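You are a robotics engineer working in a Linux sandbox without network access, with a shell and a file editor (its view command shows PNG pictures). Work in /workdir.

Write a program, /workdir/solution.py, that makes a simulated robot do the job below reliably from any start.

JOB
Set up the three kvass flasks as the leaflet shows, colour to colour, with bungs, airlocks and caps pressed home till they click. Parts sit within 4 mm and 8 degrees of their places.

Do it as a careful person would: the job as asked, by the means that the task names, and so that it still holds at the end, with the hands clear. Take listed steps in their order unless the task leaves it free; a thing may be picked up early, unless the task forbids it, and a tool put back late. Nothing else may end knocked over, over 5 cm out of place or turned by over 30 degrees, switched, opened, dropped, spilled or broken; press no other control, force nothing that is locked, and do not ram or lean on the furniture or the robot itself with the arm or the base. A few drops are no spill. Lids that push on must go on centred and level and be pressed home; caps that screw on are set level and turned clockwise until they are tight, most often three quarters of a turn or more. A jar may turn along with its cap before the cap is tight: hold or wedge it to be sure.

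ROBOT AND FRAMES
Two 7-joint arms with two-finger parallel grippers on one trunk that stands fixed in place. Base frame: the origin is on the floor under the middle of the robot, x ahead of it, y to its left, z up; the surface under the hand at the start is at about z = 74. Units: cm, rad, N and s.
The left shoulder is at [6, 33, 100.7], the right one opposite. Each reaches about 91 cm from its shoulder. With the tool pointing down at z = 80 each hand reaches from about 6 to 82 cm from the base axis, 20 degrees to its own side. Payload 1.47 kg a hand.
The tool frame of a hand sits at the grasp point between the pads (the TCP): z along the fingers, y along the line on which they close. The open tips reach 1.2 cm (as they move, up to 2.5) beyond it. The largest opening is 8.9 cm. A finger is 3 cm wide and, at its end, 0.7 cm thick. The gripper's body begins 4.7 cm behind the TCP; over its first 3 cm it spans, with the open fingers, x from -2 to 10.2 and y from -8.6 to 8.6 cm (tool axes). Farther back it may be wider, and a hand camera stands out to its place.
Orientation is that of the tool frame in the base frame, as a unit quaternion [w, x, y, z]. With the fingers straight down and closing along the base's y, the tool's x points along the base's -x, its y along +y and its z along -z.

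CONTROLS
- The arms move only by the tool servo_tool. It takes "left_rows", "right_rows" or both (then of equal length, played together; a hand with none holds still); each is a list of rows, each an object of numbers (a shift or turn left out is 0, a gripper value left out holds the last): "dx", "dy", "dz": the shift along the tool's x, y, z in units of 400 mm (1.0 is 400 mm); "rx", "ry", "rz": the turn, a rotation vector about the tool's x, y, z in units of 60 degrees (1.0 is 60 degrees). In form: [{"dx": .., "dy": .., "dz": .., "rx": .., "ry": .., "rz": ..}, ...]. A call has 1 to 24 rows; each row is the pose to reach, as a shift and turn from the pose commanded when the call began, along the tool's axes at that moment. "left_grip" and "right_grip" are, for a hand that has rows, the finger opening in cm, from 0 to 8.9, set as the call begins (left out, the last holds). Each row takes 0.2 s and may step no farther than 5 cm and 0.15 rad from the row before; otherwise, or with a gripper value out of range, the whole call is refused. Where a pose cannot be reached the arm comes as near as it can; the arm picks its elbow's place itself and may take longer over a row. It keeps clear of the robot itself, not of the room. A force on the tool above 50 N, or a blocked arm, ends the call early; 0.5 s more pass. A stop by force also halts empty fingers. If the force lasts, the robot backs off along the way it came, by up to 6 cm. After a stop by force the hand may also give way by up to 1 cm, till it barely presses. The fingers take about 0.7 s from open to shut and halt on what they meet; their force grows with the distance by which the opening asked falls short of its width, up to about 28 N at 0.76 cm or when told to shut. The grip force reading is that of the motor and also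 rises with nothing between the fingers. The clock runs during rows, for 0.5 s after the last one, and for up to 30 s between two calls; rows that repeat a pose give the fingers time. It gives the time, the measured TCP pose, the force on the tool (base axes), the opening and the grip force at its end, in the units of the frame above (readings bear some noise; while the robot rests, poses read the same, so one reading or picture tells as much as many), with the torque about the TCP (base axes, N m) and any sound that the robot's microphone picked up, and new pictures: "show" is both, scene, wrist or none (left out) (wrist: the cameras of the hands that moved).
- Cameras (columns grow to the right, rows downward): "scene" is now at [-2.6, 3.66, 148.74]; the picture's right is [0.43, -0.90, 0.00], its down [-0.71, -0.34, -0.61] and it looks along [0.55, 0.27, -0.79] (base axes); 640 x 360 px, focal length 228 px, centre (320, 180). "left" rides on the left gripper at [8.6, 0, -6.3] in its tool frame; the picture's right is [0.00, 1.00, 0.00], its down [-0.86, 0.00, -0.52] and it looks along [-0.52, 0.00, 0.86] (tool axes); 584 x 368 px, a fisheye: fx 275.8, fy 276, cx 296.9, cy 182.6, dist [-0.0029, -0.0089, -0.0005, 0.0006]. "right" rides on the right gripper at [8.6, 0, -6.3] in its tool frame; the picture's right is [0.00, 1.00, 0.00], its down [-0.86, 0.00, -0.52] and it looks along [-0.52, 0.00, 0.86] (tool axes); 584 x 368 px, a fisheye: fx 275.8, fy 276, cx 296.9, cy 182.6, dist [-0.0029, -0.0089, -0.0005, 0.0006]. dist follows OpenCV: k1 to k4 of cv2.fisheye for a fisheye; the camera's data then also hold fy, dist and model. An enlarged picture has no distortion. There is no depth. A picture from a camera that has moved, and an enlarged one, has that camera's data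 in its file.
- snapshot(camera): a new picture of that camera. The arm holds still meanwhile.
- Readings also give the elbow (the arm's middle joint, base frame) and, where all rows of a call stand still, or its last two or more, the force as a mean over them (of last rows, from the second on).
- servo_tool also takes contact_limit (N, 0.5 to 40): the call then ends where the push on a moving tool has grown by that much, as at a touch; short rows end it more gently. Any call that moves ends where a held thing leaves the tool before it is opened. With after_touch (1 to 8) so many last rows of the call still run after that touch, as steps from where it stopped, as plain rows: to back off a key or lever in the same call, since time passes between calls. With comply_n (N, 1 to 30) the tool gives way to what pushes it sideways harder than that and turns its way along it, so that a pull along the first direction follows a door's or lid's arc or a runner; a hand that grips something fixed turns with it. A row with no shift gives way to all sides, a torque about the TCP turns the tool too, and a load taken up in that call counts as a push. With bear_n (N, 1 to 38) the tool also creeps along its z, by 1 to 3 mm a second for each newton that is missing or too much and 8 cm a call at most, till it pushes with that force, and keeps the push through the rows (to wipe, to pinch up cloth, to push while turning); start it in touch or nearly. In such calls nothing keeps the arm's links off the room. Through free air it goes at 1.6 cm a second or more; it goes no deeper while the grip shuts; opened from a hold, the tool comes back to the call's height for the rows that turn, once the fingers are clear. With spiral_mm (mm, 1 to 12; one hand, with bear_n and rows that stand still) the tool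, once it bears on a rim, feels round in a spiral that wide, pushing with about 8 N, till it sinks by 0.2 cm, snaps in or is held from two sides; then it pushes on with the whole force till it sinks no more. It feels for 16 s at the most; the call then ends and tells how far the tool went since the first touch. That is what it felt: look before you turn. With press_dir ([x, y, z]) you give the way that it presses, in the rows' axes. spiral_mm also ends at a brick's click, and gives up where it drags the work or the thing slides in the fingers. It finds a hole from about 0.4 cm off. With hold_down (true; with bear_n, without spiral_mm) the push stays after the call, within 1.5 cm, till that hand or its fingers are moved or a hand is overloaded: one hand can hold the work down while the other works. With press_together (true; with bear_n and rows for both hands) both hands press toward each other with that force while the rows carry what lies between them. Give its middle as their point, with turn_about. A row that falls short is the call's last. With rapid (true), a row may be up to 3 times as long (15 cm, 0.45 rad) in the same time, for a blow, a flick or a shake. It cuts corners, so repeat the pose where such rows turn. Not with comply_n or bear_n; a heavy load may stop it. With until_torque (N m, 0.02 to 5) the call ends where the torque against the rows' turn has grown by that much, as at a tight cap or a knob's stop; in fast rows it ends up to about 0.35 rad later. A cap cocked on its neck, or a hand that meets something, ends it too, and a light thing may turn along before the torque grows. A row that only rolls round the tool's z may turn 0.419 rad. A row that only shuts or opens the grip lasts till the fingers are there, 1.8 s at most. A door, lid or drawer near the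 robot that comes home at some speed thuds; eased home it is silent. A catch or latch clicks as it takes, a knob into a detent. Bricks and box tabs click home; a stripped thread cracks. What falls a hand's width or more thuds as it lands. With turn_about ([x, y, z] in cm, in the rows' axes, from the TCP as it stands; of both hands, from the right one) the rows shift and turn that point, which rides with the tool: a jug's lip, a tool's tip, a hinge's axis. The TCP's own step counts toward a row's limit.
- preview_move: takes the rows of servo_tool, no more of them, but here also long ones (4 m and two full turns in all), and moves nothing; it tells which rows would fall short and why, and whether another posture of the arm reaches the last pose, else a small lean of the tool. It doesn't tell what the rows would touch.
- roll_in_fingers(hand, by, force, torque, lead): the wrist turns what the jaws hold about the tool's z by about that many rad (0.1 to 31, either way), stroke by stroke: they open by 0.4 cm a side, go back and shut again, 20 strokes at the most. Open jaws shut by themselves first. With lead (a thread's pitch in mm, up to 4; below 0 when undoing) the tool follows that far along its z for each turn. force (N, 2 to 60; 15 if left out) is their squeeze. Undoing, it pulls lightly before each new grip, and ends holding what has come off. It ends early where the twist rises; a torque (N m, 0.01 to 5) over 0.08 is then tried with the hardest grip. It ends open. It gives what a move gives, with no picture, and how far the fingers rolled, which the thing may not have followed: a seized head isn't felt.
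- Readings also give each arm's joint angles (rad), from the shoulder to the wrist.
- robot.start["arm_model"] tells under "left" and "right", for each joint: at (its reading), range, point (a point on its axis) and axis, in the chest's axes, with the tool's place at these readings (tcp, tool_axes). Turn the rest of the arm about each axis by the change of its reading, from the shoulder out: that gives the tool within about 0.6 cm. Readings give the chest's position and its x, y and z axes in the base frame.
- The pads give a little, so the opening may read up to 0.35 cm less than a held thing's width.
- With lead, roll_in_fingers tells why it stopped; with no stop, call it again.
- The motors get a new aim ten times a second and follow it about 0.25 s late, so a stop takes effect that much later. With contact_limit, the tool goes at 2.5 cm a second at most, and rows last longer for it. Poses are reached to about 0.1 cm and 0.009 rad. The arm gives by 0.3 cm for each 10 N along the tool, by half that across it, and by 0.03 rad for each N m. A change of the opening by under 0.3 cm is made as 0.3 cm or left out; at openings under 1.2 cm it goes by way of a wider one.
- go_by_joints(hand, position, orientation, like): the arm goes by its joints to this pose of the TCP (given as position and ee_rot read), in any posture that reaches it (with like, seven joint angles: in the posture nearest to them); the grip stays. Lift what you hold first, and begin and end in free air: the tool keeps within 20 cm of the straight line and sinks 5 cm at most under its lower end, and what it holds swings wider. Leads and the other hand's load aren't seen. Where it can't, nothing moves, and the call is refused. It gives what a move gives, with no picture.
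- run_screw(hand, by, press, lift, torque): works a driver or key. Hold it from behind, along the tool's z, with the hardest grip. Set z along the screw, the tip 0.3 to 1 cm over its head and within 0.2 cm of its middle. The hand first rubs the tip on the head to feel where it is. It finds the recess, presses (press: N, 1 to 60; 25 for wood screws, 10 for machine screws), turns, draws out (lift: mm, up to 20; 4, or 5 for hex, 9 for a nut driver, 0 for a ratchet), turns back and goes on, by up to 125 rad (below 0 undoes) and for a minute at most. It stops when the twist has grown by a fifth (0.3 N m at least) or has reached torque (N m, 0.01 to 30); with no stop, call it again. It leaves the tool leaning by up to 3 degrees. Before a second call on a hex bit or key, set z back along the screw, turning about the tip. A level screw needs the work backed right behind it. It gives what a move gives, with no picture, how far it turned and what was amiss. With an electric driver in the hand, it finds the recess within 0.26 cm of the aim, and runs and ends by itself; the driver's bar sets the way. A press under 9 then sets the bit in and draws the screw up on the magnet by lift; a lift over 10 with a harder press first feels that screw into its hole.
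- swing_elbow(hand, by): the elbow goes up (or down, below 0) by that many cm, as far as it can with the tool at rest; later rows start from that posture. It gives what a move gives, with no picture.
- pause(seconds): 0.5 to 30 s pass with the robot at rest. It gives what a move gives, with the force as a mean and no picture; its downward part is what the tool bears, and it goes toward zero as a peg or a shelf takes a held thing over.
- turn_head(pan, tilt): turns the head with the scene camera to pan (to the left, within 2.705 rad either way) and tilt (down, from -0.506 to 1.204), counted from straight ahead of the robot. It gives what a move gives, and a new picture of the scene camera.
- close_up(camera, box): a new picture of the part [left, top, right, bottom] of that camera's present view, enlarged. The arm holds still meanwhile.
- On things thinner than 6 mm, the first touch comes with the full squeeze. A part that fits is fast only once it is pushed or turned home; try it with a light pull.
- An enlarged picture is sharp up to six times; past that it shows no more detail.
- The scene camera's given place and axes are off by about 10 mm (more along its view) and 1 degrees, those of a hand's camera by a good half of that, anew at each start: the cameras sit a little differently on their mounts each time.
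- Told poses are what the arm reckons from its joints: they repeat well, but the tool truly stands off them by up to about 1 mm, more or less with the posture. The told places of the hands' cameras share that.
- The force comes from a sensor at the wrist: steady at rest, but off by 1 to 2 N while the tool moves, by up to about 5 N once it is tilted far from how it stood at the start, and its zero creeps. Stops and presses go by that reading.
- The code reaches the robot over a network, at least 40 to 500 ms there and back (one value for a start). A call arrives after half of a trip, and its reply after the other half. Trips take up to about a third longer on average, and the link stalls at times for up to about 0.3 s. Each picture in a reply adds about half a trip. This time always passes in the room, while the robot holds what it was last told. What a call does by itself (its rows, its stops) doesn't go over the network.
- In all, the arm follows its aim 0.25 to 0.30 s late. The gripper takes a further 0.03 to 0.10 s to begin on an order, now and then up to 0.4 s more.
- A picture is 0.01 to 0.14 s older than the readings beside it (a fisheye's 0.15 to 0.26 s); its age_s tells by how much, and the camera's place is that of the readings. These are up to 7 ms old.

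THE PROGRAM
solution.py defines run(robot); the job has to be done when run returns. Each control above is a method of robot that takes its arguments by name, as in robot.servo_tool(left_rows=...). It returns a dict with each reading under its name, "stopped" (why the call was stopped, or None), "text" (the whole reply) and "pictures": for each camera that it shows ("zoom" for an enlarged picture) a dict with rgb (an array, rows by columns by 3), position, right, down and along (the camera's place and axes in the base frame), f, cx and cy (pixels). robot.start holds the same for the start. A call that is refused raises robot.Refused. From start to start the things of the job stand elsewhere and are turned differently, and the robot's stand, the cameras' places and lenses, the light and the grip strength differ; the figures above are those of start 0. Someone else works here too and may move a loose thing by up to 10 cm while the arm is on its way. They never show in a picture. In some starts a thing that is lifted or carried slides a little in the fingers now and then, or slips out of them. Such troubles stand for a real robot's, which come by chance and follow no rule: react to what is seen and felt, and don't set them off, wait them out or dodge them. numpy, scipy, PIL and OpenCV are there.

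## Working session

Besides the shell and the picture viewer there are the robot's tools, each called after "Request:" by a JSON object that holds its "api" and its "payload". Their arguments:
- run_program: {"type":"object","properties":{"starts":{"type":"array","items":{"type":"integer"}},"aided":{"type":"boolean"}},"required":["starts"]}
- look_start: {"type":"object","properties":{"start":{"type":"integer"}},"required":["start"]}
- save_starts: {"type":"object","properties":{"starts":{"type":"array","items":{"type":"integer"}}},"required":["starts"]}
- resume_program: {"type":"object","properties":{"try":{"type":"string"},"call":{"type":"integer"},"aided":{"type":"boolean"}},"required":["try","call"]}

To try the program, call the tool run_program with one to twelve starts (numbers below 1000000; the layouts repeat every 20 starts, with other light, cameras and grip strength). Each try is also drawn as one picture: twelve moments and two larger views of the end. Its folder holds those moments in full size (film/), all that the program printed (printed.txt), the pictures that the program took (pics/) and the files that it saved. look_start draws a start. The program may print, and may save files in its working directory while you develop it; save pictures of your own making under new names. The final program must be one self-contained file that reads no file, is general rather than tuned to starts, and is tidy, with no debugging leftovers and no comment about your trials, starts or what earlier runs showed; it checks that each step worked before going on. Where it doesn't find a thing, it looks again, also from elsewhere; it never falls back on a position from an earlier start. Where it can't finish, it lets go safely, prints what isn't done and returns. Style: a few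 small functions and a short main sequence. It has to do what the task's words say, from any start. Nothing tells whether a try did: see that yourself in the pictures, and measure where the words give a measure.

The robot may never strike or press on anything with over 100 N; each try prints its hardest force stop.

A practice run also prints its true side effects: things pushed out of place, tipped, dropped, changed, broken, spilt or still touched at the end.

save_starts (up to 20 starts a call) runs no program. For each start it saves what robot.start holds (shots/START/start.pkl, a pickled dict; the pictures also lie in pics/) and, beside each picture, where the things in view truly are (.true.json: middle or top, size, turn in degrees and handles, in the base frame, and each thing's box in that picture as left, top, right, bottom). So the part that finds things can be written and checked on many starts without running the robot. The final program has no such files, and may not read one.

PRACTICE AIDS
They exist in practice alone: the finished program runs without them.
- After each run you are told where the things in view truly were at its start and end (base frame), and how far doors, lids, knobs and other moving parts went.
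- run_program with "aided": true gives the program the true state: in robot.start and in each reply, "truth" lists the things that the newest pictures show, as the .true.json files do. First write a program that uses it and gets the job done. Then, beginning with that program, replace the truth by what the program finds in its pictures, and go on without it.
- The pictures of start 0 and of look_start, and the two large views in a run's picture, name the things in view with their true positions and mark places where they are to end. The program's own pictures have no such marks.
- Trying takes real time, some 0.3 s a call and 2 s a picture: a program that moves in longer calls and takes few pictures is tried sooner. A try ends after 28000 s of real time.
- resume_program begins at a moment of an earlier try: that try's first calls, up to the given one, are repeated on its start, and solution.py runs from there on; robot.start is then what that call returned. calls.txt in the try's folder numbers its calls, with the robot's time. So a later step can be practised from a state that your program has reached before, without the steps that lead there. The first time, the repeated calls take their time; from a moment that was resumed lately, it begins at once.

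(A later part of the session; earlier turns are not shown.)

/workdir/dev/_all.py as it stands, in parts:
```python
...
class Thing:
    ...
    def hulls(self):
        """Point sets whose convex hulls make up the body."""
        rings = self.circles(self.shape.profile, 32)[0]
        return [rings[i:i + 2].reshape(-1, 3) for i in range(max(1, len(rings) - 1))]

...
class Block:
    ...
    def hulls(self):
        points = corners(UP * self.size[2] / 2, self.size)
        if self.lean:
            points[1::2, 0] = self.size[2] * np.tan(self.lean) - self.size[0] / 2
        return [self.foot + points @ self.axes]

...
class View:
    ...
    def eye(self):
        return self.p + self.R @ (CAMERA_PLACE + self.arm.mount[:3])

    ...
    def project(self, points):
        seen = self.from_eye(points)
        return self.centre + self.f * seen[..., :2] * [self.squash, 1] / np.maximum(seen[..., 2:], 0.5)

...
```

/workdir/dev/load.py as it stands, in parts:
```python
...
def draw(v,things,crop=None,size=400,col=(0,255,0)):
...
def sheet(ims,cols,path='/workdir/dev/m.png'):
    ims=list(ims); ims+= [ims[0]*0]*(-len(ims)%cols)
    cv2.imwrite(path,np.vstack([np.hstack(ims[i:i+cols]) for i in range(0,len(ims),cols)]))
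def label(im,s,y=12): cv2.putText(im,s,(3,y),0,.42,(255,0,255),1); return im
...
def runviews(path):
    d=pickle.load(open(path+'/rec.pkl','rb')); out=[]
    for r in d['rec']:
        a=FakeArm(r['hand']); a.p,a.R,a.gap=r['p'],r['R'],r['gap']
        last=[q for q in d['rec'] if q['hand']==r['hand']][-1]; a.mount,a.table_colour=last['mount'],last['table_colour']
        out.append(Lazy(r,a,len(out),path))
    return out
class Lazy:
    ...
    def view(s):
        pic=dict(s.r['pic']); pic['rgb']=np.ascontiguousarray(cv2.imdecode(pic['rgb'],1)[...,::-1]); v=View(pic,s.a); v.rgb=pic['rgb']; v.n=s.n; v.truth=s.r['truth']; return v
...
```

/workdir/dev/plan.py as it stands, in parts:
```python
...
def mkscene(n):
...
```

Request:
{"api": "run_program", "payload": {"starts": [9,12,13,15,16,17,18], "aided": true}}

```text
start 9: the program ran to its end; ended at 1119 s after 623 calls; force stops 0; side effects: none; picture: runs/020_start9/film.png
truly, at the start (base frame, cm): flask stand middle [54.5, 0.2, 75.4], turned -87.0 degrees; red kvass flask middle [51.9, 33.6, 79.9], turned -167.0 degrees; float bell middle [62.0, 18.1, 75.7], turned 164.0 degrees; yellow kvass flask middle [76.3, 23.3, 79.9], turned -126.0 degrees; float bell middle [45.1, 7.5, 75.7], turned -42.0 degrees; blue kvass flask middle [50.0, 20.6, 79.9], turned -114.0 degrees; float bell middle [66.6, 10.3, 75.7], turned -90.0 degrees; red bung middle [52.1, -34.7, 75.2], turned 39.0 degrees; red airlock middle [74.0, -37.9, 75.8], turned -81.0 degrees; red dust cap middle [48.1, -24.1, 75.2], turned -110.0 degrees; yellow bung middle [41.9, -13.7, 75.2], turned 171.0 degrees; yellow airlock middle [60.0, -28.8, 75.8], turned -140.0 degrees; yellow dust cap middle [56.4, -18.5,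 75.2], turned 7.0 degrees; blue bung middle [61.0, -37.8, 75.2], turned -151.0 degrees; blue airlock middle [67.7, -7.3, 75.8], turned -128.0 degrees; blue dust cap middle [37.3, 13.5, 75.2], turned -66.0 degrees
truly, at the end (base frame, cm): flask stand middle [54.5, 0.2, 75.4], turned -87.0 degrees; red kvass flask middle [54.2, 9.0, 81.2], turned 163.0 degrees; float bell middle [54.3, 9.0, 92.4], turned 121.0 degrees; yellow kvass flask middle [54.6, 0.2, 81.2], turned -125.0 degrees; float bell middle [54.9, -8.6, 92.4], turned -42.0 degrees; blue kvass flask middle [55.0, -8.6, 81.2], turned -173.0 degrees; float bell middle [54.7, 0.2, 92.4], turned -119.0 degrees; red bung middle [54.2, 9.0, 87.1], turned 114.0 degrees; red airlock middle [54.2, 9.0, 89.9], turned -124.0 degrees; red dust cap middle [54.2, 9.0, 93.6], turned -170.0 degrees; yellow bung middle [54.6, 0.2, 87.1], turned -174.0 degrees; yellow airlock middle [54.6, 0.2, 89.9], turned -164.0 degrees; yellow dust cap middle [54.6, 0.2, 93.6], turned 112.0 degrees; blue bung middle [55.0, -8.6, 87.1], turned -121.0 degrees; blue airlock middle [55.0, -8.6, 89.9], turned -161.0 degrees; blue dust cap middle [55.0, -8.6, 93.6], turned -96.0 degrees
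The white bell: it is gone from between the fingers.
The red flask is set up.
The yellow flask is set up.
The blue flask is set up.

start 12: the program ran to its end; ended at 1064 s after 570 calls; force stops 0; side effects: none; picture: runs/020_start12/film.png
truly, at the start (base frame, cm): flask stand middle [57.7, 7.0, 75.4], turned -89.0 degrees; red kvass flask middle [50.2, 32.1, 79.9], turned 151.0 degrees; float bell middle [66.1, 22.7, 75.7], turned -75.0 degrees; yellow kvass flask middle [68.5, 33.3, 79.9], turned -72.0 degrees; float bell middle [69.1, 4.3, 75.7], turned 142.0 degrees; blue kvass flask middle [37.2, 25.9, 79.9], turned 113.0 degrees; float bell middle [50.5, -10.3, 75.7], turned -12.0 degrees; red bung middle [43.0, -21.4, 75.2], turned 81.0 degrees; red airlock middle [68.0, -25.3, 78.4], turned -90.0 degrees; red dust cap middle [44.1, 16.2, 75.2], turned 34.0 degrees; yellow bung middle [41.5, -8.3, 75.2], turned 48.0 degrees; yellow airlock middle [56.8, -16.9, 75.8], turned -144.0 degrees; yellow dust cap middle [41.5, 6.5, 75.2], turned 8.0 degrees; blue bung middle [34.5, -15.0, 75.2], turned -11.0 degrees; blue airlock middle [71.3, -34.7, 75.8], turned -44.0 degrees; blue dust cap middle [56.5, -31.6, 75.2], turned 0.0 degrees
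truly, at the end (base frame, cm): flask stand middle [57.8, 7.0, 75.4], turned -89.0 degrees; red kvass flask middle [57.8, 15.9, 81.2], turned 120.0 degrees; float bell middle [57.9, 6.9, 92.4], turned -110.0 degrees; yellow kvass flask middle [57.9, 7.0, 81.2], turned -101.0 degrees; float bell middle [58.0, -1.8, 92.4], turned 111.0 degrees; blue kvass flask middle [58.0, -1.9, 81.2], turned 82.0 degrees; float bell middle [57.7, 15.9, 92.4], turned 4.0 degrees; red bung middle [57.8, 15.9, 87.1], turned 111.0 degrees; red airlock middle [57.8, 15.9, 89.9], turned -30.0 degrees; red dust cap middle [57.8, 15.9, 93.6], turned 33.0 degrees; yellow bung middle [57.9, 7.0, 87.1], turned 78.0 degrees; yellow airlock middle [57.9, 7.0, 89.9], turned -146.0 degrees; yellow dust cap middle [57.9, 7.0, 93.6], turned 24.0 degrees; blue bung middle [58.0, -1.9, 87.1], turned 4.0 degrees; blue airlock middle [58.0, -1.9, 89.9], turned -139.0 degrees; blue dust cap middle [58.0, -1.9, 93.6], turned 60.0 degrees
The red flask is set up.
The yellow flask is set up.
The blue flask is set up.

start 13: the program ran to its end; ended at 910 s after 624 calls; force stops 0; side effects: none; picture: runs/020_start13/film.png
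truly, at the start (base frame, cm): flask stand middle [55.0, 11.4, 75.4], turned -89.0 degrees; red kvass flask middle [72.2, 41.2, 79.9], turned -5.0 degrees; float bell middle [66.8, 6.6, 75.7], turned 76.0 degrees; yellow kvass flask middle [60.7, 32.7, 79.9], turned -117.0 degrees; float bell middle [52.2, 34.3, 75.7], turned -111.0 degrees; blue kvass flask middle [38.8, 26.0, 79.9], turned 79.0 degrees; float bell middle [46.0, 20.7, 75.7], turned -83.0 degrees; red bung middle [43.4, -5.0, 75.2], turned -139.0 degrees; red airlock middle [75.3, -26.1, 75.8], turned -163.0 degrees; red dust cap middle [39.5, -12.8, 75.2], turned -104.0 degrees; yellow bung middle [67.5, -28.5, 75.2], turned 130.0 degrees; yellow airlock middle [51.4, -16.1, 75.8], turned -130.0 degrees; yellow dust cap middle [60.5, -23.9, 75.2], turned -176.0 degrees; blue bung middle [39.4, 7.6, 75.2], turned -22.0 degrees; blue airlock middle [70.5, -1.9, 75.8], turned 85.0 degrees; blue dust cap middle [66.5, 17.3, 75.2], turned -17.0 degrees
truly, at the end (base frame, cm): flask stand middle [55.1, 11.4, 75.4], turned -89.0 degrees; red kvass flask middle [54.8, 20.1, 81.2], turned 10.0 degrees; float bell middle [55.2, 2.6, 92.4], turned 29.0 degrees; yellow kvass flask middle [55.2, 11.5, 81.2], turned -146.0 degrees; float bell middle [54.8, 20.0, 92.4], turned -128.0 degrees; blue kvass flask middle [55.3, 2.7, 81.2], turned 64.0 degrees; float bell middle [55.1, 11.5, 92.4], turned -69.0 degrees; red bung middle [54.8, 20.1, 87.1], turned -108.0 degrees; red airlock middle [54.8, 20.1, 89.9], turned -132.0 degrees; red dust cap middle [54.8, 20.1, 93.6], turned -59.0 degrees; yellow bung middle [55.2, 11.5, 87.1], turned -168.0 degrees; yellow airlock middle [55.2, 11.5, 89.9], turned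 -168.0 degrees; yellow dust cap middle [55.2, 11.5, 93.6], turned -132.0 degrees; blue bung middle [55.3, 2.7, 87.1], turned -39.0 degrees; blue airlock middle [55.3, 2.7, 89.9], turned 154.0 degrees; blue dust cap middle [55.3, 2.7, 93.6], turned -32.0 degrees
The red flask is set up.
The yellow flask is set up.
The blue flask is set up.

start 15: the program ran to its end; ended at 1072 s after 607 calls; force stops 0; side effects: none; picture: runs/020_start15/film.png
truly, at the start (base frame, cm): flask stand middle [60.5, 8.0, 75.4], turned -90.0 degrees; red kvass flask middle [56.2, 41.2, 79.9], turned 3.0 degrees; float bell middle [73.0, 9.4, 75.7], turned 43.0 degrees; yellow kvass flask middle [66.8, 32.0, 79.9], turned -143.0 degrees; float bell middle [75.5, 0.1, 75.7], turned -77.0 degrees; blue kvass flask middle [48.3, 31.5, 79.9], turned 171.0 degrees; float bell middle [51.5, 14.7, 75.7], turned -178.0 degrees; red bung middle [57.6, -28.1, 75.2], turned 143.0 degrees; red airlock middle [53.5, -10.1, 75.8], turned -139.0 degrees; red dust cap middle [47.6, 3.5, 75.2], turned -66.0 degrees; yellow bung middle [45.7, -9.0, 75.2], turned 152.0 degrees; yellow airlock middle [61.5, -15.1, 75.8], turned -101.0 degrees; yellow dust cap middle [44.4, 12.0, 75.2], turned -69.0 degrees; blue bung middle [66.5, -28.4, 75.2], turned -48.0 degrees; blue airlock middle [69.7, 1.4, 75.8], turned -57.0 degrees; blue dust cap middle [46.7, -26.7, 75.2], turned 101.0 degrees
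truly, at the end (base frame, cm): flask stand middle [60.5, 8.0, 75.4], turned -90.0 degrees; red kvass flask middle [60.6, 16.9, 81.2], turned -11.0 degrees; float bell middle [60.7, 7.8, 92.4], turned -15.0 degrees; yellow kvass flask middle [60.7, 8.0, 81.2], turned -172.0 degrees; float bell middle [60.7, -0.9, 92.4], turned -33.0 degrees; blue kvass flask middle [60.6, -0.8, 81.2], turned 125.0 degrees; float bell middle [60.5, 16.9, 92.4], turned -160.0 degrees; red bung middle [60.6, 16.9, 87.1], turned 83.0 degrees; red airlock middle [60.6, 16.9, 89.9], turned -169.0 degrees; red dust cap middle [60.6, 16.9, 93.6], turned -37.0 degrees; yellow bung middle [60.7, 8.0, 87.1], turned 168.0 degrees; yellow airlock middle [60.7, 8.0, 89.9], turned -145.0 degrees; yellow dust cap middle [60.7, 8.0, 93.6], turned -84.0 degrees; blue bung middle [60.6, -0.8, 87.1], turned -1.0 degrees; blue airlock middle [60.6, -0.8, 89.9], turned 152.0 degrees; blue dust cap middle [60.6, -0.8, 93.6], turned 131.0 degrees
The white bell: the fingers met something.
The red flask is set up.
The yellow flask is set up.
The blue flask is set up.

start 16: the program ran to its end; ended at 1093 s after 650 calls; force stops 0; side effects: none; picture: runs/020_start16/film.png
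truly, at the start (base frame, cm): flask stand middle [45.6, 8.6, 75.4], turned -91.0 degrees; red kvass flask middle [46.2, 33.5, 79.9], turned 120.0 degrees; float bell middle [33.8, 4.9, 75.7], turned -126.0 degrees; yellow kvass flask middle [57.7, 31.8, 79.9], turned 171.0 degrees; float bell middle [55.5, 6.6, 75.7], turned 32.0 degrees; blue kvass flask middle [31.3, 13.3, 79.9], turned 157.0 degrees; float bell middle [32.8, -11.6, 75.7], turned 161.0 degrees; red bung middle [28.0, 2.9, 75.2], turned 33.0 degrees; red airlock middle [40.6, -29.8, 75.8], turned -80.0 degrees; red dust cap middle [30.0, -25.1, 75.2], turned -82.0 degrees; yellow bung middle [50.0, -26.4, 75.2], turned 126.0 degrees; yellow airlock middle [43.1, -16.1, 75.8], turned -129.0 degrees; yellow dust cap middle [34.2, -3.8, 75.2], turned -6.0 degrees; blue bung middle [51.4, -16.3, 75.2], turned -119.0 degrees; blue airlock middle [65.0, -30.2, 75.8], turned -12.0 degrees; blue dust cap middle [31.1, -17.9, 75.2], turned -14.0 degrees
truly, at the end (base frame, cm): flask stand middle [45.6, 8.6, 75.4], turned -91.0 degrees; red kvass flask middle [45.9, 17.5, 81.2], turned 90.0 degrees; float bell middle [45.6, 8.6, 92.4], turned -108.0 degrees; yellow kvass flask middle [45.6, 8.6, 81.2], turned 142.0 degrees; float bell middle [55.5, 6.6, 75.7], turned 32.0 degrees; blue kvass flask middle [45.5, -0.1, 81.2], turned 158.0 degrees; float bell middle [45.8, 17.4, 92.4], turned -166.0 degrees; red bung middle [45.9, 17.5, 87.1], turned 62.0 degrees; red airlock middle [45.9, 17.5, 89.9], turned -59.0 degrees; red dust cap middle [45.9, 17.5, 93.6], turned -36.0 degrees; yellow bung middle [45.6, 8.6, 87.1], turned 157.0 degrees; yellow airlock middle [45.6, 8.6, 89.9], turned -161.0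 degrees; yellow dust cap middle [45.6, 8.6, 93.6], turned 26.0 degrees; blue bung middle [45.5, -0.1, 87.1], turned -135.0 degrees; blue airlock middle [74.6, -22.5, 75.8], turned -17.0 degrees; blue dust cap middle [31.1, -17.9, 75.2], turned -14.0 degrees
The blue airlock: it is gone from between the fingers.
The blue airlock is nowhere to be seen.
The blue airlock is nowhere to be seen.
The red flask is set up.
The yellow flask is set up.
Not done for blue: airlock, bell, cap.

start 17: the program ran to its end; ended at 1479 s after 853 calls; force stops 0; side effects: none; picture: runs/020_start17/film.png
truly, at the start (base frame, cm): flask stand middle [55.5, 3.0, 75.4], turned -90.0 degrees; red kvass flask middle [43.7, 36.8, 79.9], turned -6.0 degrees; float bell middle [67.4, 28.8, 75.7], turned -79.0 degrees; yellow kvass flask middle [67.3, 14.7, 79.9], turned -14.0 degrees; float bell middle [41.0, -3.4, 75.7], turned -179.0 degrees; blue kvass flask middle [39.7, 20.3, 79.9], turned 107.0 degrees; float bell middle [54.7, 23.9, 75.7], turned -167.0 degrees; red bung middle [48.5, -21.9, 75.2], turned -35.0 degrees; red airlock middle [48.6, -32.7, 75.8], turned -20.0 degrees; red dust cap middle [44.2, 9.7, 75.2], turned 22.0 degrees; yellow bung middle [39.7, -11.5, 75.2], turned 38.0 degrees; yellow airlock middle [67.2, 4.0, 75.8], turned -64.0 degrees; yellow dust cap middle [57.3, -33.6, 75.2], turned -161.0 degrees; blue bung middle [59.3, -25.7, 75.2], turned 39.0 degrees; blue airlock middle [66.8, -5.3, 75.8], turned 42.0 degrees; blue dust cap middle [55.9, -18.3, 75.2], turned 106.0 degrees
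truly, at the end (base frame, cm): flask stand middle [55.5, 3.0, 75.4], turned -90.0 degrees; red kvass flask middle [55.5, 11.7, 81.2], turned -35.0 degrees; float bell middle [55.7, -5.6, 92.4], turned -122.0 degrees; yellow kvass flask middle [55.4, 3.0, 81.2], turned -14.0 degrees; float bell middle [55.3, 3.0, 92.4], turned -166.0 degrees; blue kvass flask middle [55.7, -5.7, 81.2], turned 97.0 degrees; float bell middle [55.5, 11.7, 92.4], turned 178.0 degrees; red bung middle [55.5, 11.7, 87.1], turned 26.0 degrees; red airlock middle [55.5, 11.7, 89.9], turned -124.0 degrees; red dust cap middle [55.5, 11.7, 93.6], turned 23.0 degrees; yellow bung middle [55.4, 3.0, 87.1], turned 68.0 degrees; yellow airlock middle [55.4, 3.0, 89.9], turned -147.0 degrees; yellow dust cap middle [55.4, 3.0, 93.6], turned -86.0 degrees; blue bung middle [55.7, -5.7, 87.1], turned -179.0 degrees; blue airlock middle [55.7, -5.7, 89.9], turned 135.0 degrees; blue dust cap middle [55.7, -5.7, 93.6], turned 106.0 degrees
The blue bung: it slipped out of the fingers.
The blue bung: it isn't where it was.
The blue bung: it isn't where it was.
The blue bung: it isn't where it was.
The blue bung: it isn't where it was.
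The blue bung: it won't go in.
The blue bung: it won't go in.
The blue bung: it won't go in.
The red flask is set up.
The yellow flask is set up.
The blue flask is set up.

start 18: the program ran to its end; ended at 931 s after 619 calls; force stops 0; side effects: none; picture: runs/020_start18/film.png
truly, at the start (base frame, cm): flask stand middle [56.6, 16.7, 75.4], turned -88.0 degrees; red kvass flask middle [60.6, 46.9, 79.9], turned 117.0 degrees; float bell middle [38.7, 8.4, 75.7], turned -22.0 degrees; yellow kvass flask middle [68.9, 37.0, 79.9], turned 177.0 degrees; float bell middle [60.1, 36.2, 75.7], turned 4.0 degrees; blue kvass flask middle [44.3, 40.1, 79.9], turned 85.0 degrees; float bell middle [54.0, 39.1, 75.7], turned -128.0 degrees; red bung middle [69.6, -19.3, 75.2], turned 65.0 degrees; red airlock middle [57.8, -8.9, 75.8], turned 12.0 degrees; red dust cap middle [45.3, 3.6, 75.2], turned 141.0 degrees; yellow bung middle [45.8, 19.5, 75.2], turned 39.0 degrees; yellow airlock middle [50.1, -16.7, 75.8], turned -29.0 degrees; yellow dust cap middle [38.8, -8.7, 75.2], turned 178.0 degrees; blue bung middle [61.9, -18.9, 75.2], turned 85.0 degrees; blue airlock middle [68.5, 13.7, 75.8], turned 131.0 degrees; blue dust cap middle [41.6, -18.6, 75.2], turned -102.0 degrees
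truly, at the end (base frame, cm): flask stand middle [56.6, 16.7, 75.4], turned -88.0 degrees; red kvass flask middle [56.4, 25.5, 81.2], turned 87.0 degrees; float bell middle [56.4, 25.5, 92.4], turned 2.0 degrees; yellow kvass flask middle [56.8, 16.8, 81.2], turned 147.0 degrees; float bell middle [57.1, 7.9, 92.4], turned -58.0 degrees; blue kvass flask middle [57.1, 8.0, 81.2], turned 58.0 degrees; float bell middle [56.7, 16.7, 92.4], turned -145.0 degrees; red bung middle [56.4, 25.5, 87.1], turned -10.0 degrees; red airlock middle [56.4, 25.5, 89.9], turned -165.0 degrees; red dust cap middle [56.4, 25.5, 93.6], turned 171.0 degrees; yellow bung middle [56.8, 16.8, 87.1], turned 39.0 degrees; yellow airlock middle [56.8, 16.8, 89.9], turned 168.0 degrees; yellow dust cap middle [56.8, 16.8, 93.6], turned -152.0 degrees; blue bung middle [57.1, 8.0, 87.1], turned 144.0 degrees; blue airlock middle [57.1, 8.0, 89.9], turned -147.0 degrees; blue dust cap middle [57.1, 8.0, 93.6], turned -72.0 degrees
The red airlock: it is gone from between the fingers.
The red flask is set up.
The yellow flask is set up.
The blue flask is set up.
```

```bash
cd /workdir && python3 dev/sum.py 020 170 26 | cut -c1-175 | grep -v "^ *[0-9.]* *$" | head -90
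```

```text
===== 020_start12 1055.1
  #  475.2 red airlock right grasp [ 67.56 -24.78 80.51] y-60 p33 put [56.99 15.86 92.06] y0 p33 price 1.4
 506.1 measure_held v51 red airlock [57.63 15.91 97.47] tilt 2.7 tr 0.77 ERR [-0.07 0.01 -0.03] truetilt 1 slid [-0.07 0.01 0.13] 3deg gap 3.58
  #  631.6 blue airlock right grasp [ 70.91 -35.1 76.84] y-135 p-55 put [ 45.69 -19.31 76.84] y-90 p-55 price 4.0 DETOUR
===== 020_start13  902.8
  #   92.5 blue airlock right grasp [72.34 -2.06 77.09] y-5 p15 put [45.02 1.35 77.09] y-90 p15 price 9.8 DETOUR
 167.2 choose None blue airlock [45.02 3.33 75.86] [ 0. -1. 0.] 0.60
  #  442.8 red airlock right grasp [ 74.98 -25.29 77.07] y-73 p-8 put [39.45 14.08 77.07] y-120 p-8 price 5.4 DETOUR
===== 020_start15 1070.5
  #  103.9 blue airlock right grasp [69.66 1.54 77.05] y-147 p-15 put [ 44.43 -17.95 77.05] y-60 p-15 price 6.4 DETOUR
 178.7 choose None blue airlock [ 44.46 -18.01 75.82] [ 0.5 -0.87 0. ] 0.60
  #  834.0 white bell left grasp [74.92 1.02 78.07] y120 p-30 put [60.2 0.21 94.77] y90 p-30 price 2.0
 846.9 l {'contact_limit': 6} [76.39 0.93 81.09] F [-0.9, -0.1, 0.4] gap 3.31 ['the left forearm leant on something, up to 50 N', 'hardest press of base, trunk or arm so far: 
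 848.4 pick TROUBLE the fingers met something
  # 1011.8 blue cap left grasp [ 46.12 -26.51 77.06] y-15 p25 put [59.83 -0.96 95.46] y15 p25 price 1.2
1027.3 v102 pick: blue cap [ 46.37 -26.62 75.22] tilt 0.0 tr 0.61 ERR [-0.33 0.08 0.02] truetilt 0 moved [-0.32 0.08 0. ]
===== 020_start16 1085.3
  #  102.9 red flask left grasp [46.26 33.37 86.36] y75 p0 put [45.77 17.37 87.66] y45 p0 price 0.5
 144.0 measure_held v15 red flask [45.62 17.32 88.26] tilt 0.3 tr 0.51 ERR [-0.18 -0.18 0.36] truetilt 0 slid [ 0.09 -0.02 0.11] 0deg gap 3.68
 150.0 measure_held v17 red flask [45.87 17.47 83.43] tilt 0.5 tr 0.54 ERR [-0.03 -0.13 -0.07] truetilt 0 slid [-0.13 0.01 0.42] 1deg gap 3.68
  #  429.2 red airlock right grasp [ 42.43 -29.42 77.14] y-166 p33 put [46.46 16.33 91.88] y-60 p-57 price 4.5
 466.5 v52 measure_stack: red bung [45.81 17.45 87.14] tilt 0.0 tr 0.00 ERR [ 0.01 -0.05 0.04] truetilt 0 moved [0. 0. 0.]
  #  562.4 blue airlock right grasp [ 64.61 -32.3 77.03] y-101 p-45 put [44.35 0.21 92.23] y-15 p45 price 0.6
 577.6 v62 pick: blue airlock [ 64.85 -30.34 75.84] tilt 90.0 tr 0.33 ERR [-9.75 -7.84 0.04] truetilt 90 moved [-0.16 -0.25 0. ]
 577.6 pick TROUBLE it is gone from between the fingers
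===== 020_start17 1471.3
  #  348.9 blue bung right grasp [ 59.4 -25.65 77.84] y-60 p0 put [55.42 -5.77 89.74] y-45 p0 price 0.5
 367.7 r {} [ 59.28 -25.67 81.86] F [-0.5, 0.2, -0.3] gap 0.0 ['stopped in row 3 (right hand): the held thing left the tool']
  #  381.2 blue bung right grasp [ 52.33 -29.39 77.35] y-169 p-45 put [54.42 -4.76 89.15] y-45 p45 price 4.0
 389.8 v47 look_again: blue bung [ 53.84 -29.06 75.93] tilt 90.0 tr 0.28 ERR [-0.26 0.04 0.23] truetilt 63 moved [-0.48 -0.05 0. ]
 389.8 pick TROUBLE it isn't where it was
  #  389.8 blue bung right grasp [ 53.91 -29.07 77.84] y-195 p0 put [55.42 -5.77 89.74] y-45 p0 price 1.6
 396.9 v48 look_again: blue bung [ 53.92 -29.13 75.23] tilt 0.0 tr 0.23 ERR [-0.18 -0.03 -0.47] truetilt 63 moved [ 0.01 -0.06 0. ]
 396.9 pick TROUBLE it isn't where it was
  #  421.2 blue bung right grasp [ 53.48 -28.7 77.77] y-180 p-15 put [55.79 -6.13 89.67] y-45 p-15 price 1.9
 437.2 v52 look_again: blue bung [ 53.94 -29.1 75.23] tilt 0.0 tr 0.29 ERR [-0.16 0. -0.47] truetilt 63 moved [-0.06 -0.4 0. ]
 437.2 pick TROUBLE it isn't where it was
  #  437.2 blue bung right grasp [ 52.84 -29.24 77.35] y-172 p-45 put [54.42 -4.76 89.15] y-45 p45 price 8.0
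 460.1 v53 look_again: blue bung [ 54.54 -29.05 75.93] tilt 90.0 tr 0.25 ERR [0.44 0.05 0.23] truetilt 63 moved [-0.31 -0.1 0. ]
 460.1 pick TROUBLE it isn't where it was
  #  460.1 blue bung right grasp [ 53.94 -29.06 77.84] y-15 p0 put [55.42 -5.77 89.74] y-45 p0 price 1.9
 471.7 v54 look_again: blue bung [ 53.62 -29.07 75.23] tilt 0.0 tr 0.32 ERR [-0.48 0.03 -0.47] truetilt 63 moved [-0.32 -0.01 0. ]
 479.1 v55 pick: blue bung [ 53.77 -29.18 75.23] tilt 0.0 tr 0.49 ERR [-0.33 -0.08 -0.47] truetilt 63 moved [ 0.16 -0.1 0. ]
 490.1 measure_held v56 blue bung [55.44 -5.75 93.8 ] tilt 0.1 tr 0.38 ERR [-0.36 0.15 -0.5 ] truetilt 64 slid [0. 0.07 0.03] 0deg gap 3.56
 496.6 measure_held v58 blue bung [55.35 -5.64 89.65] tilt 36.5 tr 0.45 ERR [-0.35 0.16 -0.25] truetilt 64 slid [-0.04 -0.01 -0.24] 36deg gap 3.96
 520.7 r {'bear_n': 8, 'spiral_mm': 4} [56.36 -6.53 89.92] F [-2.8, -3.0, 11.1] gap 3.96 ['the right tool went since the first touch: [-0.07, 0.07, -0.11]']
 524.6 measure_held v59 blue bung [55.48 -5.66 93.84] tilt 0.3 tr 0.67 ERR [-0.32 0.24 -0.06] truetilt 34 slid [-0.01 0.01 -0.01] 0deg gap 3.96
 529.9 measure_held v61 blue bung [55.48 -5.7 89.37] tilt 0.1 tr 0.66 ERR [-0.42 0.2 -0.03] truetilt 34 slid [ 0.01 -0. -0.01] 0deg gap 3.96
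 552.7 r {'bear_n': 8, 'spiral_mm': 4} [56.37 -6.21 89.96] F [-1.5, -2.3, 9.3] gap 3.96 ['the right tool went since the first touch: [-0.08, 0.46, -0.08]']
 561.9 measure_held v64 blue bung [55.49 -5.66 89.29] tilt 0.2 tr 0.61 ERR [-0.31 0.24 -0.11] truetilt 39 slid [-0.01 -0. 0.02] 0deg gap 3.96
 584.7 r {'bear_n': 8, 'spiral_mm': 4} [56.22 -6.39 89.86] F [-0.9, -2.8, 10.3] gap 3.96 ['the right tool went since the first touch: [-0.23, 0.24, -0.11]']
 585.8 insert TROUBLE it won't go in
===== 020_start18  924.6
  #  222.4 red bung left grasp [ 68.46 -18.15 77.25] y135 p-45 put [56.88 26.77 89.15] y60 p-45 price 2.4
 248.2 v34 measure_stack: red flask [56.17 25.54 81.23] tilt 0.0 tr 0.00 ERR [-0.03 -0.06 0.03] truetilt 0 moved [0. 0. 0.]
  #  394.0 red airlock left grasp [57.4 -6.94 77.13] y102 p-30 put [55.55 24.47 91.78] y60 p60 price 1.5
 409.8 v50 pick: red airlock [57.82 -8.96 75.83] tilt 90.0 tr 0.13 ERR [ 4.12 -7.66 0.03] truetilt 90 moved [-0.01 -0.01 0. ]
 409.8 pick TROUBLE it is gone from between the fingers
  #  427.9 red airlock left grasp [53.63 -0.57 77.05] y106 p0 put [40.94 25.4 77.05] y60 p0 price 3.5 DETOUR
  #  593.0 blue airlock left grasp [67.72 12.81 77.04] y227 p-8 put [41.18 25.81 77.04] y60 p-8 price 4.5 DETOUR
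===== 020_start9 1110.8
  #  452.7 red airlock right grasp [ 74.8 -37.77 77.03] y-171 p-15 put [ 39.12 -16.19 77.03] y-210 p-15 price 3.8 DETOUR
  #  661.4 blue airlock right grasp [68.27 -7.65 77.03] y-210 p-15 put [ 38.45 -15.04 77.03] y-90 p-15 price 4.4 DETOUR
  #  714.6 blue airlock left grasp [ 38.45 -13.52 76.98] y90 p-45 put [54.01 -9.1 92.18] y30 p45 price 0.7
 762.9 l {'bear_n': 8, 'spiral_mm': 4} [53.85 -9.26 92.2 ] F [0.1, 0.3, 0.9] gap 3.51 ['the left tool went since the first touch: [-0.03, -0.01, -1.86]', 'stopped in row 4 (le
  #  776.1 white bell left grasp [45.2 7.51 78.3 ] y45 p0 put [53.99 8.97 95. ] y45 p0 price 0.0
 792.5 v74 pick: white bell [45.53 7.09 75.7 ] tilt 0.0 tr 0.24 ERR [-1.17 7.79 -0. ] truetilt 0 moved [ 0.4 -0.37 0. ]
 792.5 pick TROUBLE it is gone from between the fingers
  #  792.5 white bell left grasp [61.91 18.14 78.3 ] y90 p0 put [53.99 8.97 95. ] y45 p0 price 0.1
 821.6 measure_held v77 white bell [ 53.89 8.9 101.06] tilt 5.9 tr 0.88 ERR [-0.21 -0.2 0.16] truetilt 0 slid [ 0.21 -0.01 -0.14] 6deg gap 2.03
  #  837.1 white bell left grasp [66.66 10.21 78.3 ] y60 p0 put [54.44 0.14 95. ] y30 p0 price 0.4
 863.9 measure_held v83 white bell [ 54.29 0.06 100.78] tilt 4.6 tr 0.85 ERR [-0.11 -0.04 -0.02] truetilt 1 slid [ 0.08 0.01 -0.03] 4deg gap 2.03
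```

```bash
cd /workdir && awk '{x=substr($0,1,6)+0} x>=834&&x<=862' runs/020_start15/log.txt | sed -E 's/ +/ /g' | cut -c1-420; grep -l "leant" runs/*/log.txt; grep -h -o "hardest press[^']*" runs/*/log.txt | sort | uniq -c; cd dev; python3 - <<'E'
from plan import *
V=runviews('/workdir/runs/020_start16'); ims=[]; c=np.array([74.6,-22.5,75.8]); sc=mkscene(16)
for L in V[62:100]:
    if len(ims)<4 and any(t['name']=='blue airlock' for t in L.r['truth']) and L.r['hand']=='right':
        v=L.view(); u=v.project(c)
        if (u>10).all() and (u<np.array(v.size[::-1])-10).all():
            ims.append(label(draw(v,[np.vstack([np.linspace(a,b,40) for a,b in itertools.combinations(sc.furniture[0].hulls()[0][[0,2,4,6]],2)])],(c,12),300),f"v{L.n} {v.eye.round()}"))
sheet(ims,4)
E
```

```text
 834.0 v81 put_in_place: white bell [60.65 7.88 92.37] tilt 0.0 tr 1.00 ERR [-0.05 -0.02 -0.03] truetilt 0 moved [ 0.02 -0.03 -0.05]
 834.0 put_in_place 
 834.0 choose == white bell left grasp [74.92 1.02 78.07] y120 p-30 put [60.2 0.21 94.77] y90 p-30 price 2.0 
 840.5 v82 look_again: white bell [75.49 0.12 75.72] tilt 0.0 tr 1.00 ERR [-0.01 0.02 0.02] truetilt 0 moved [ 0.1 -0.07 0. ]
 846.9 l {'contact_limit': 6} [76.39 0.93 81.09] F [-0.9, -0.1, 0.4] gap 3.31 elbz 112.3 ['the left forearm leant on something, up to 50 N', 'hardest press of base, trunk or arm so far: 50 N', 'stops so far: 1', 'stopped in row 8 (left hand): the arm was blocked (forearm on something outside)']
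 848.4 l {} [76.46 0.88 85.18] F [-0.9, -0.4, 0.8] gap 3.31 elbz 113.61 ['hardest press of base, trunk or arm so far: 50 N', 'stops so far: 1']
 848.4 pick TROUBLE the fingers met something
 848.4 preview choose ['left hand would fall short: row 10, 11, 12, 13, 14, 15, 16, 17 (row 10: the arm is stretched; short by 0.8 cm and 0.314 rad; another posture of the arm reaches the last p']
 854.1 l {} [ 38.75 40.77 111.91] F [-0.3, -0.2, -0.2] gap 3.31 elbz 129.72 ['hardest press of base, trunk or arm so far: 50 N', 'stops so far: 1']
 856.1 l {} [ 28.04 51.99 112.08] F [-0.3, 0.1, 0.0] gap 3.31 elbz 127.38 ['hardest press of base, trunk or arm so far: 50 N', 'stops so far: 1']
 857.4 l {} [ 28.07 51.98 112.08] F [-0.3, 0.1, 0.0] gap 3.31 elbz 127.38 ['hardest press of base, trunk or arm so far: 50 N', 'stops so far: 1']
 858.5 choose == white bell right grasp [74.82 -0.55 78.07] y-135 p-30 put [60.2 -1.69 94.77] y-90 p-30 price 2.6 
runs/013_start3/log.txt
runs/020_start15/log.txt
     71 hardest press of base, trunk or arm so far: 50 N
```

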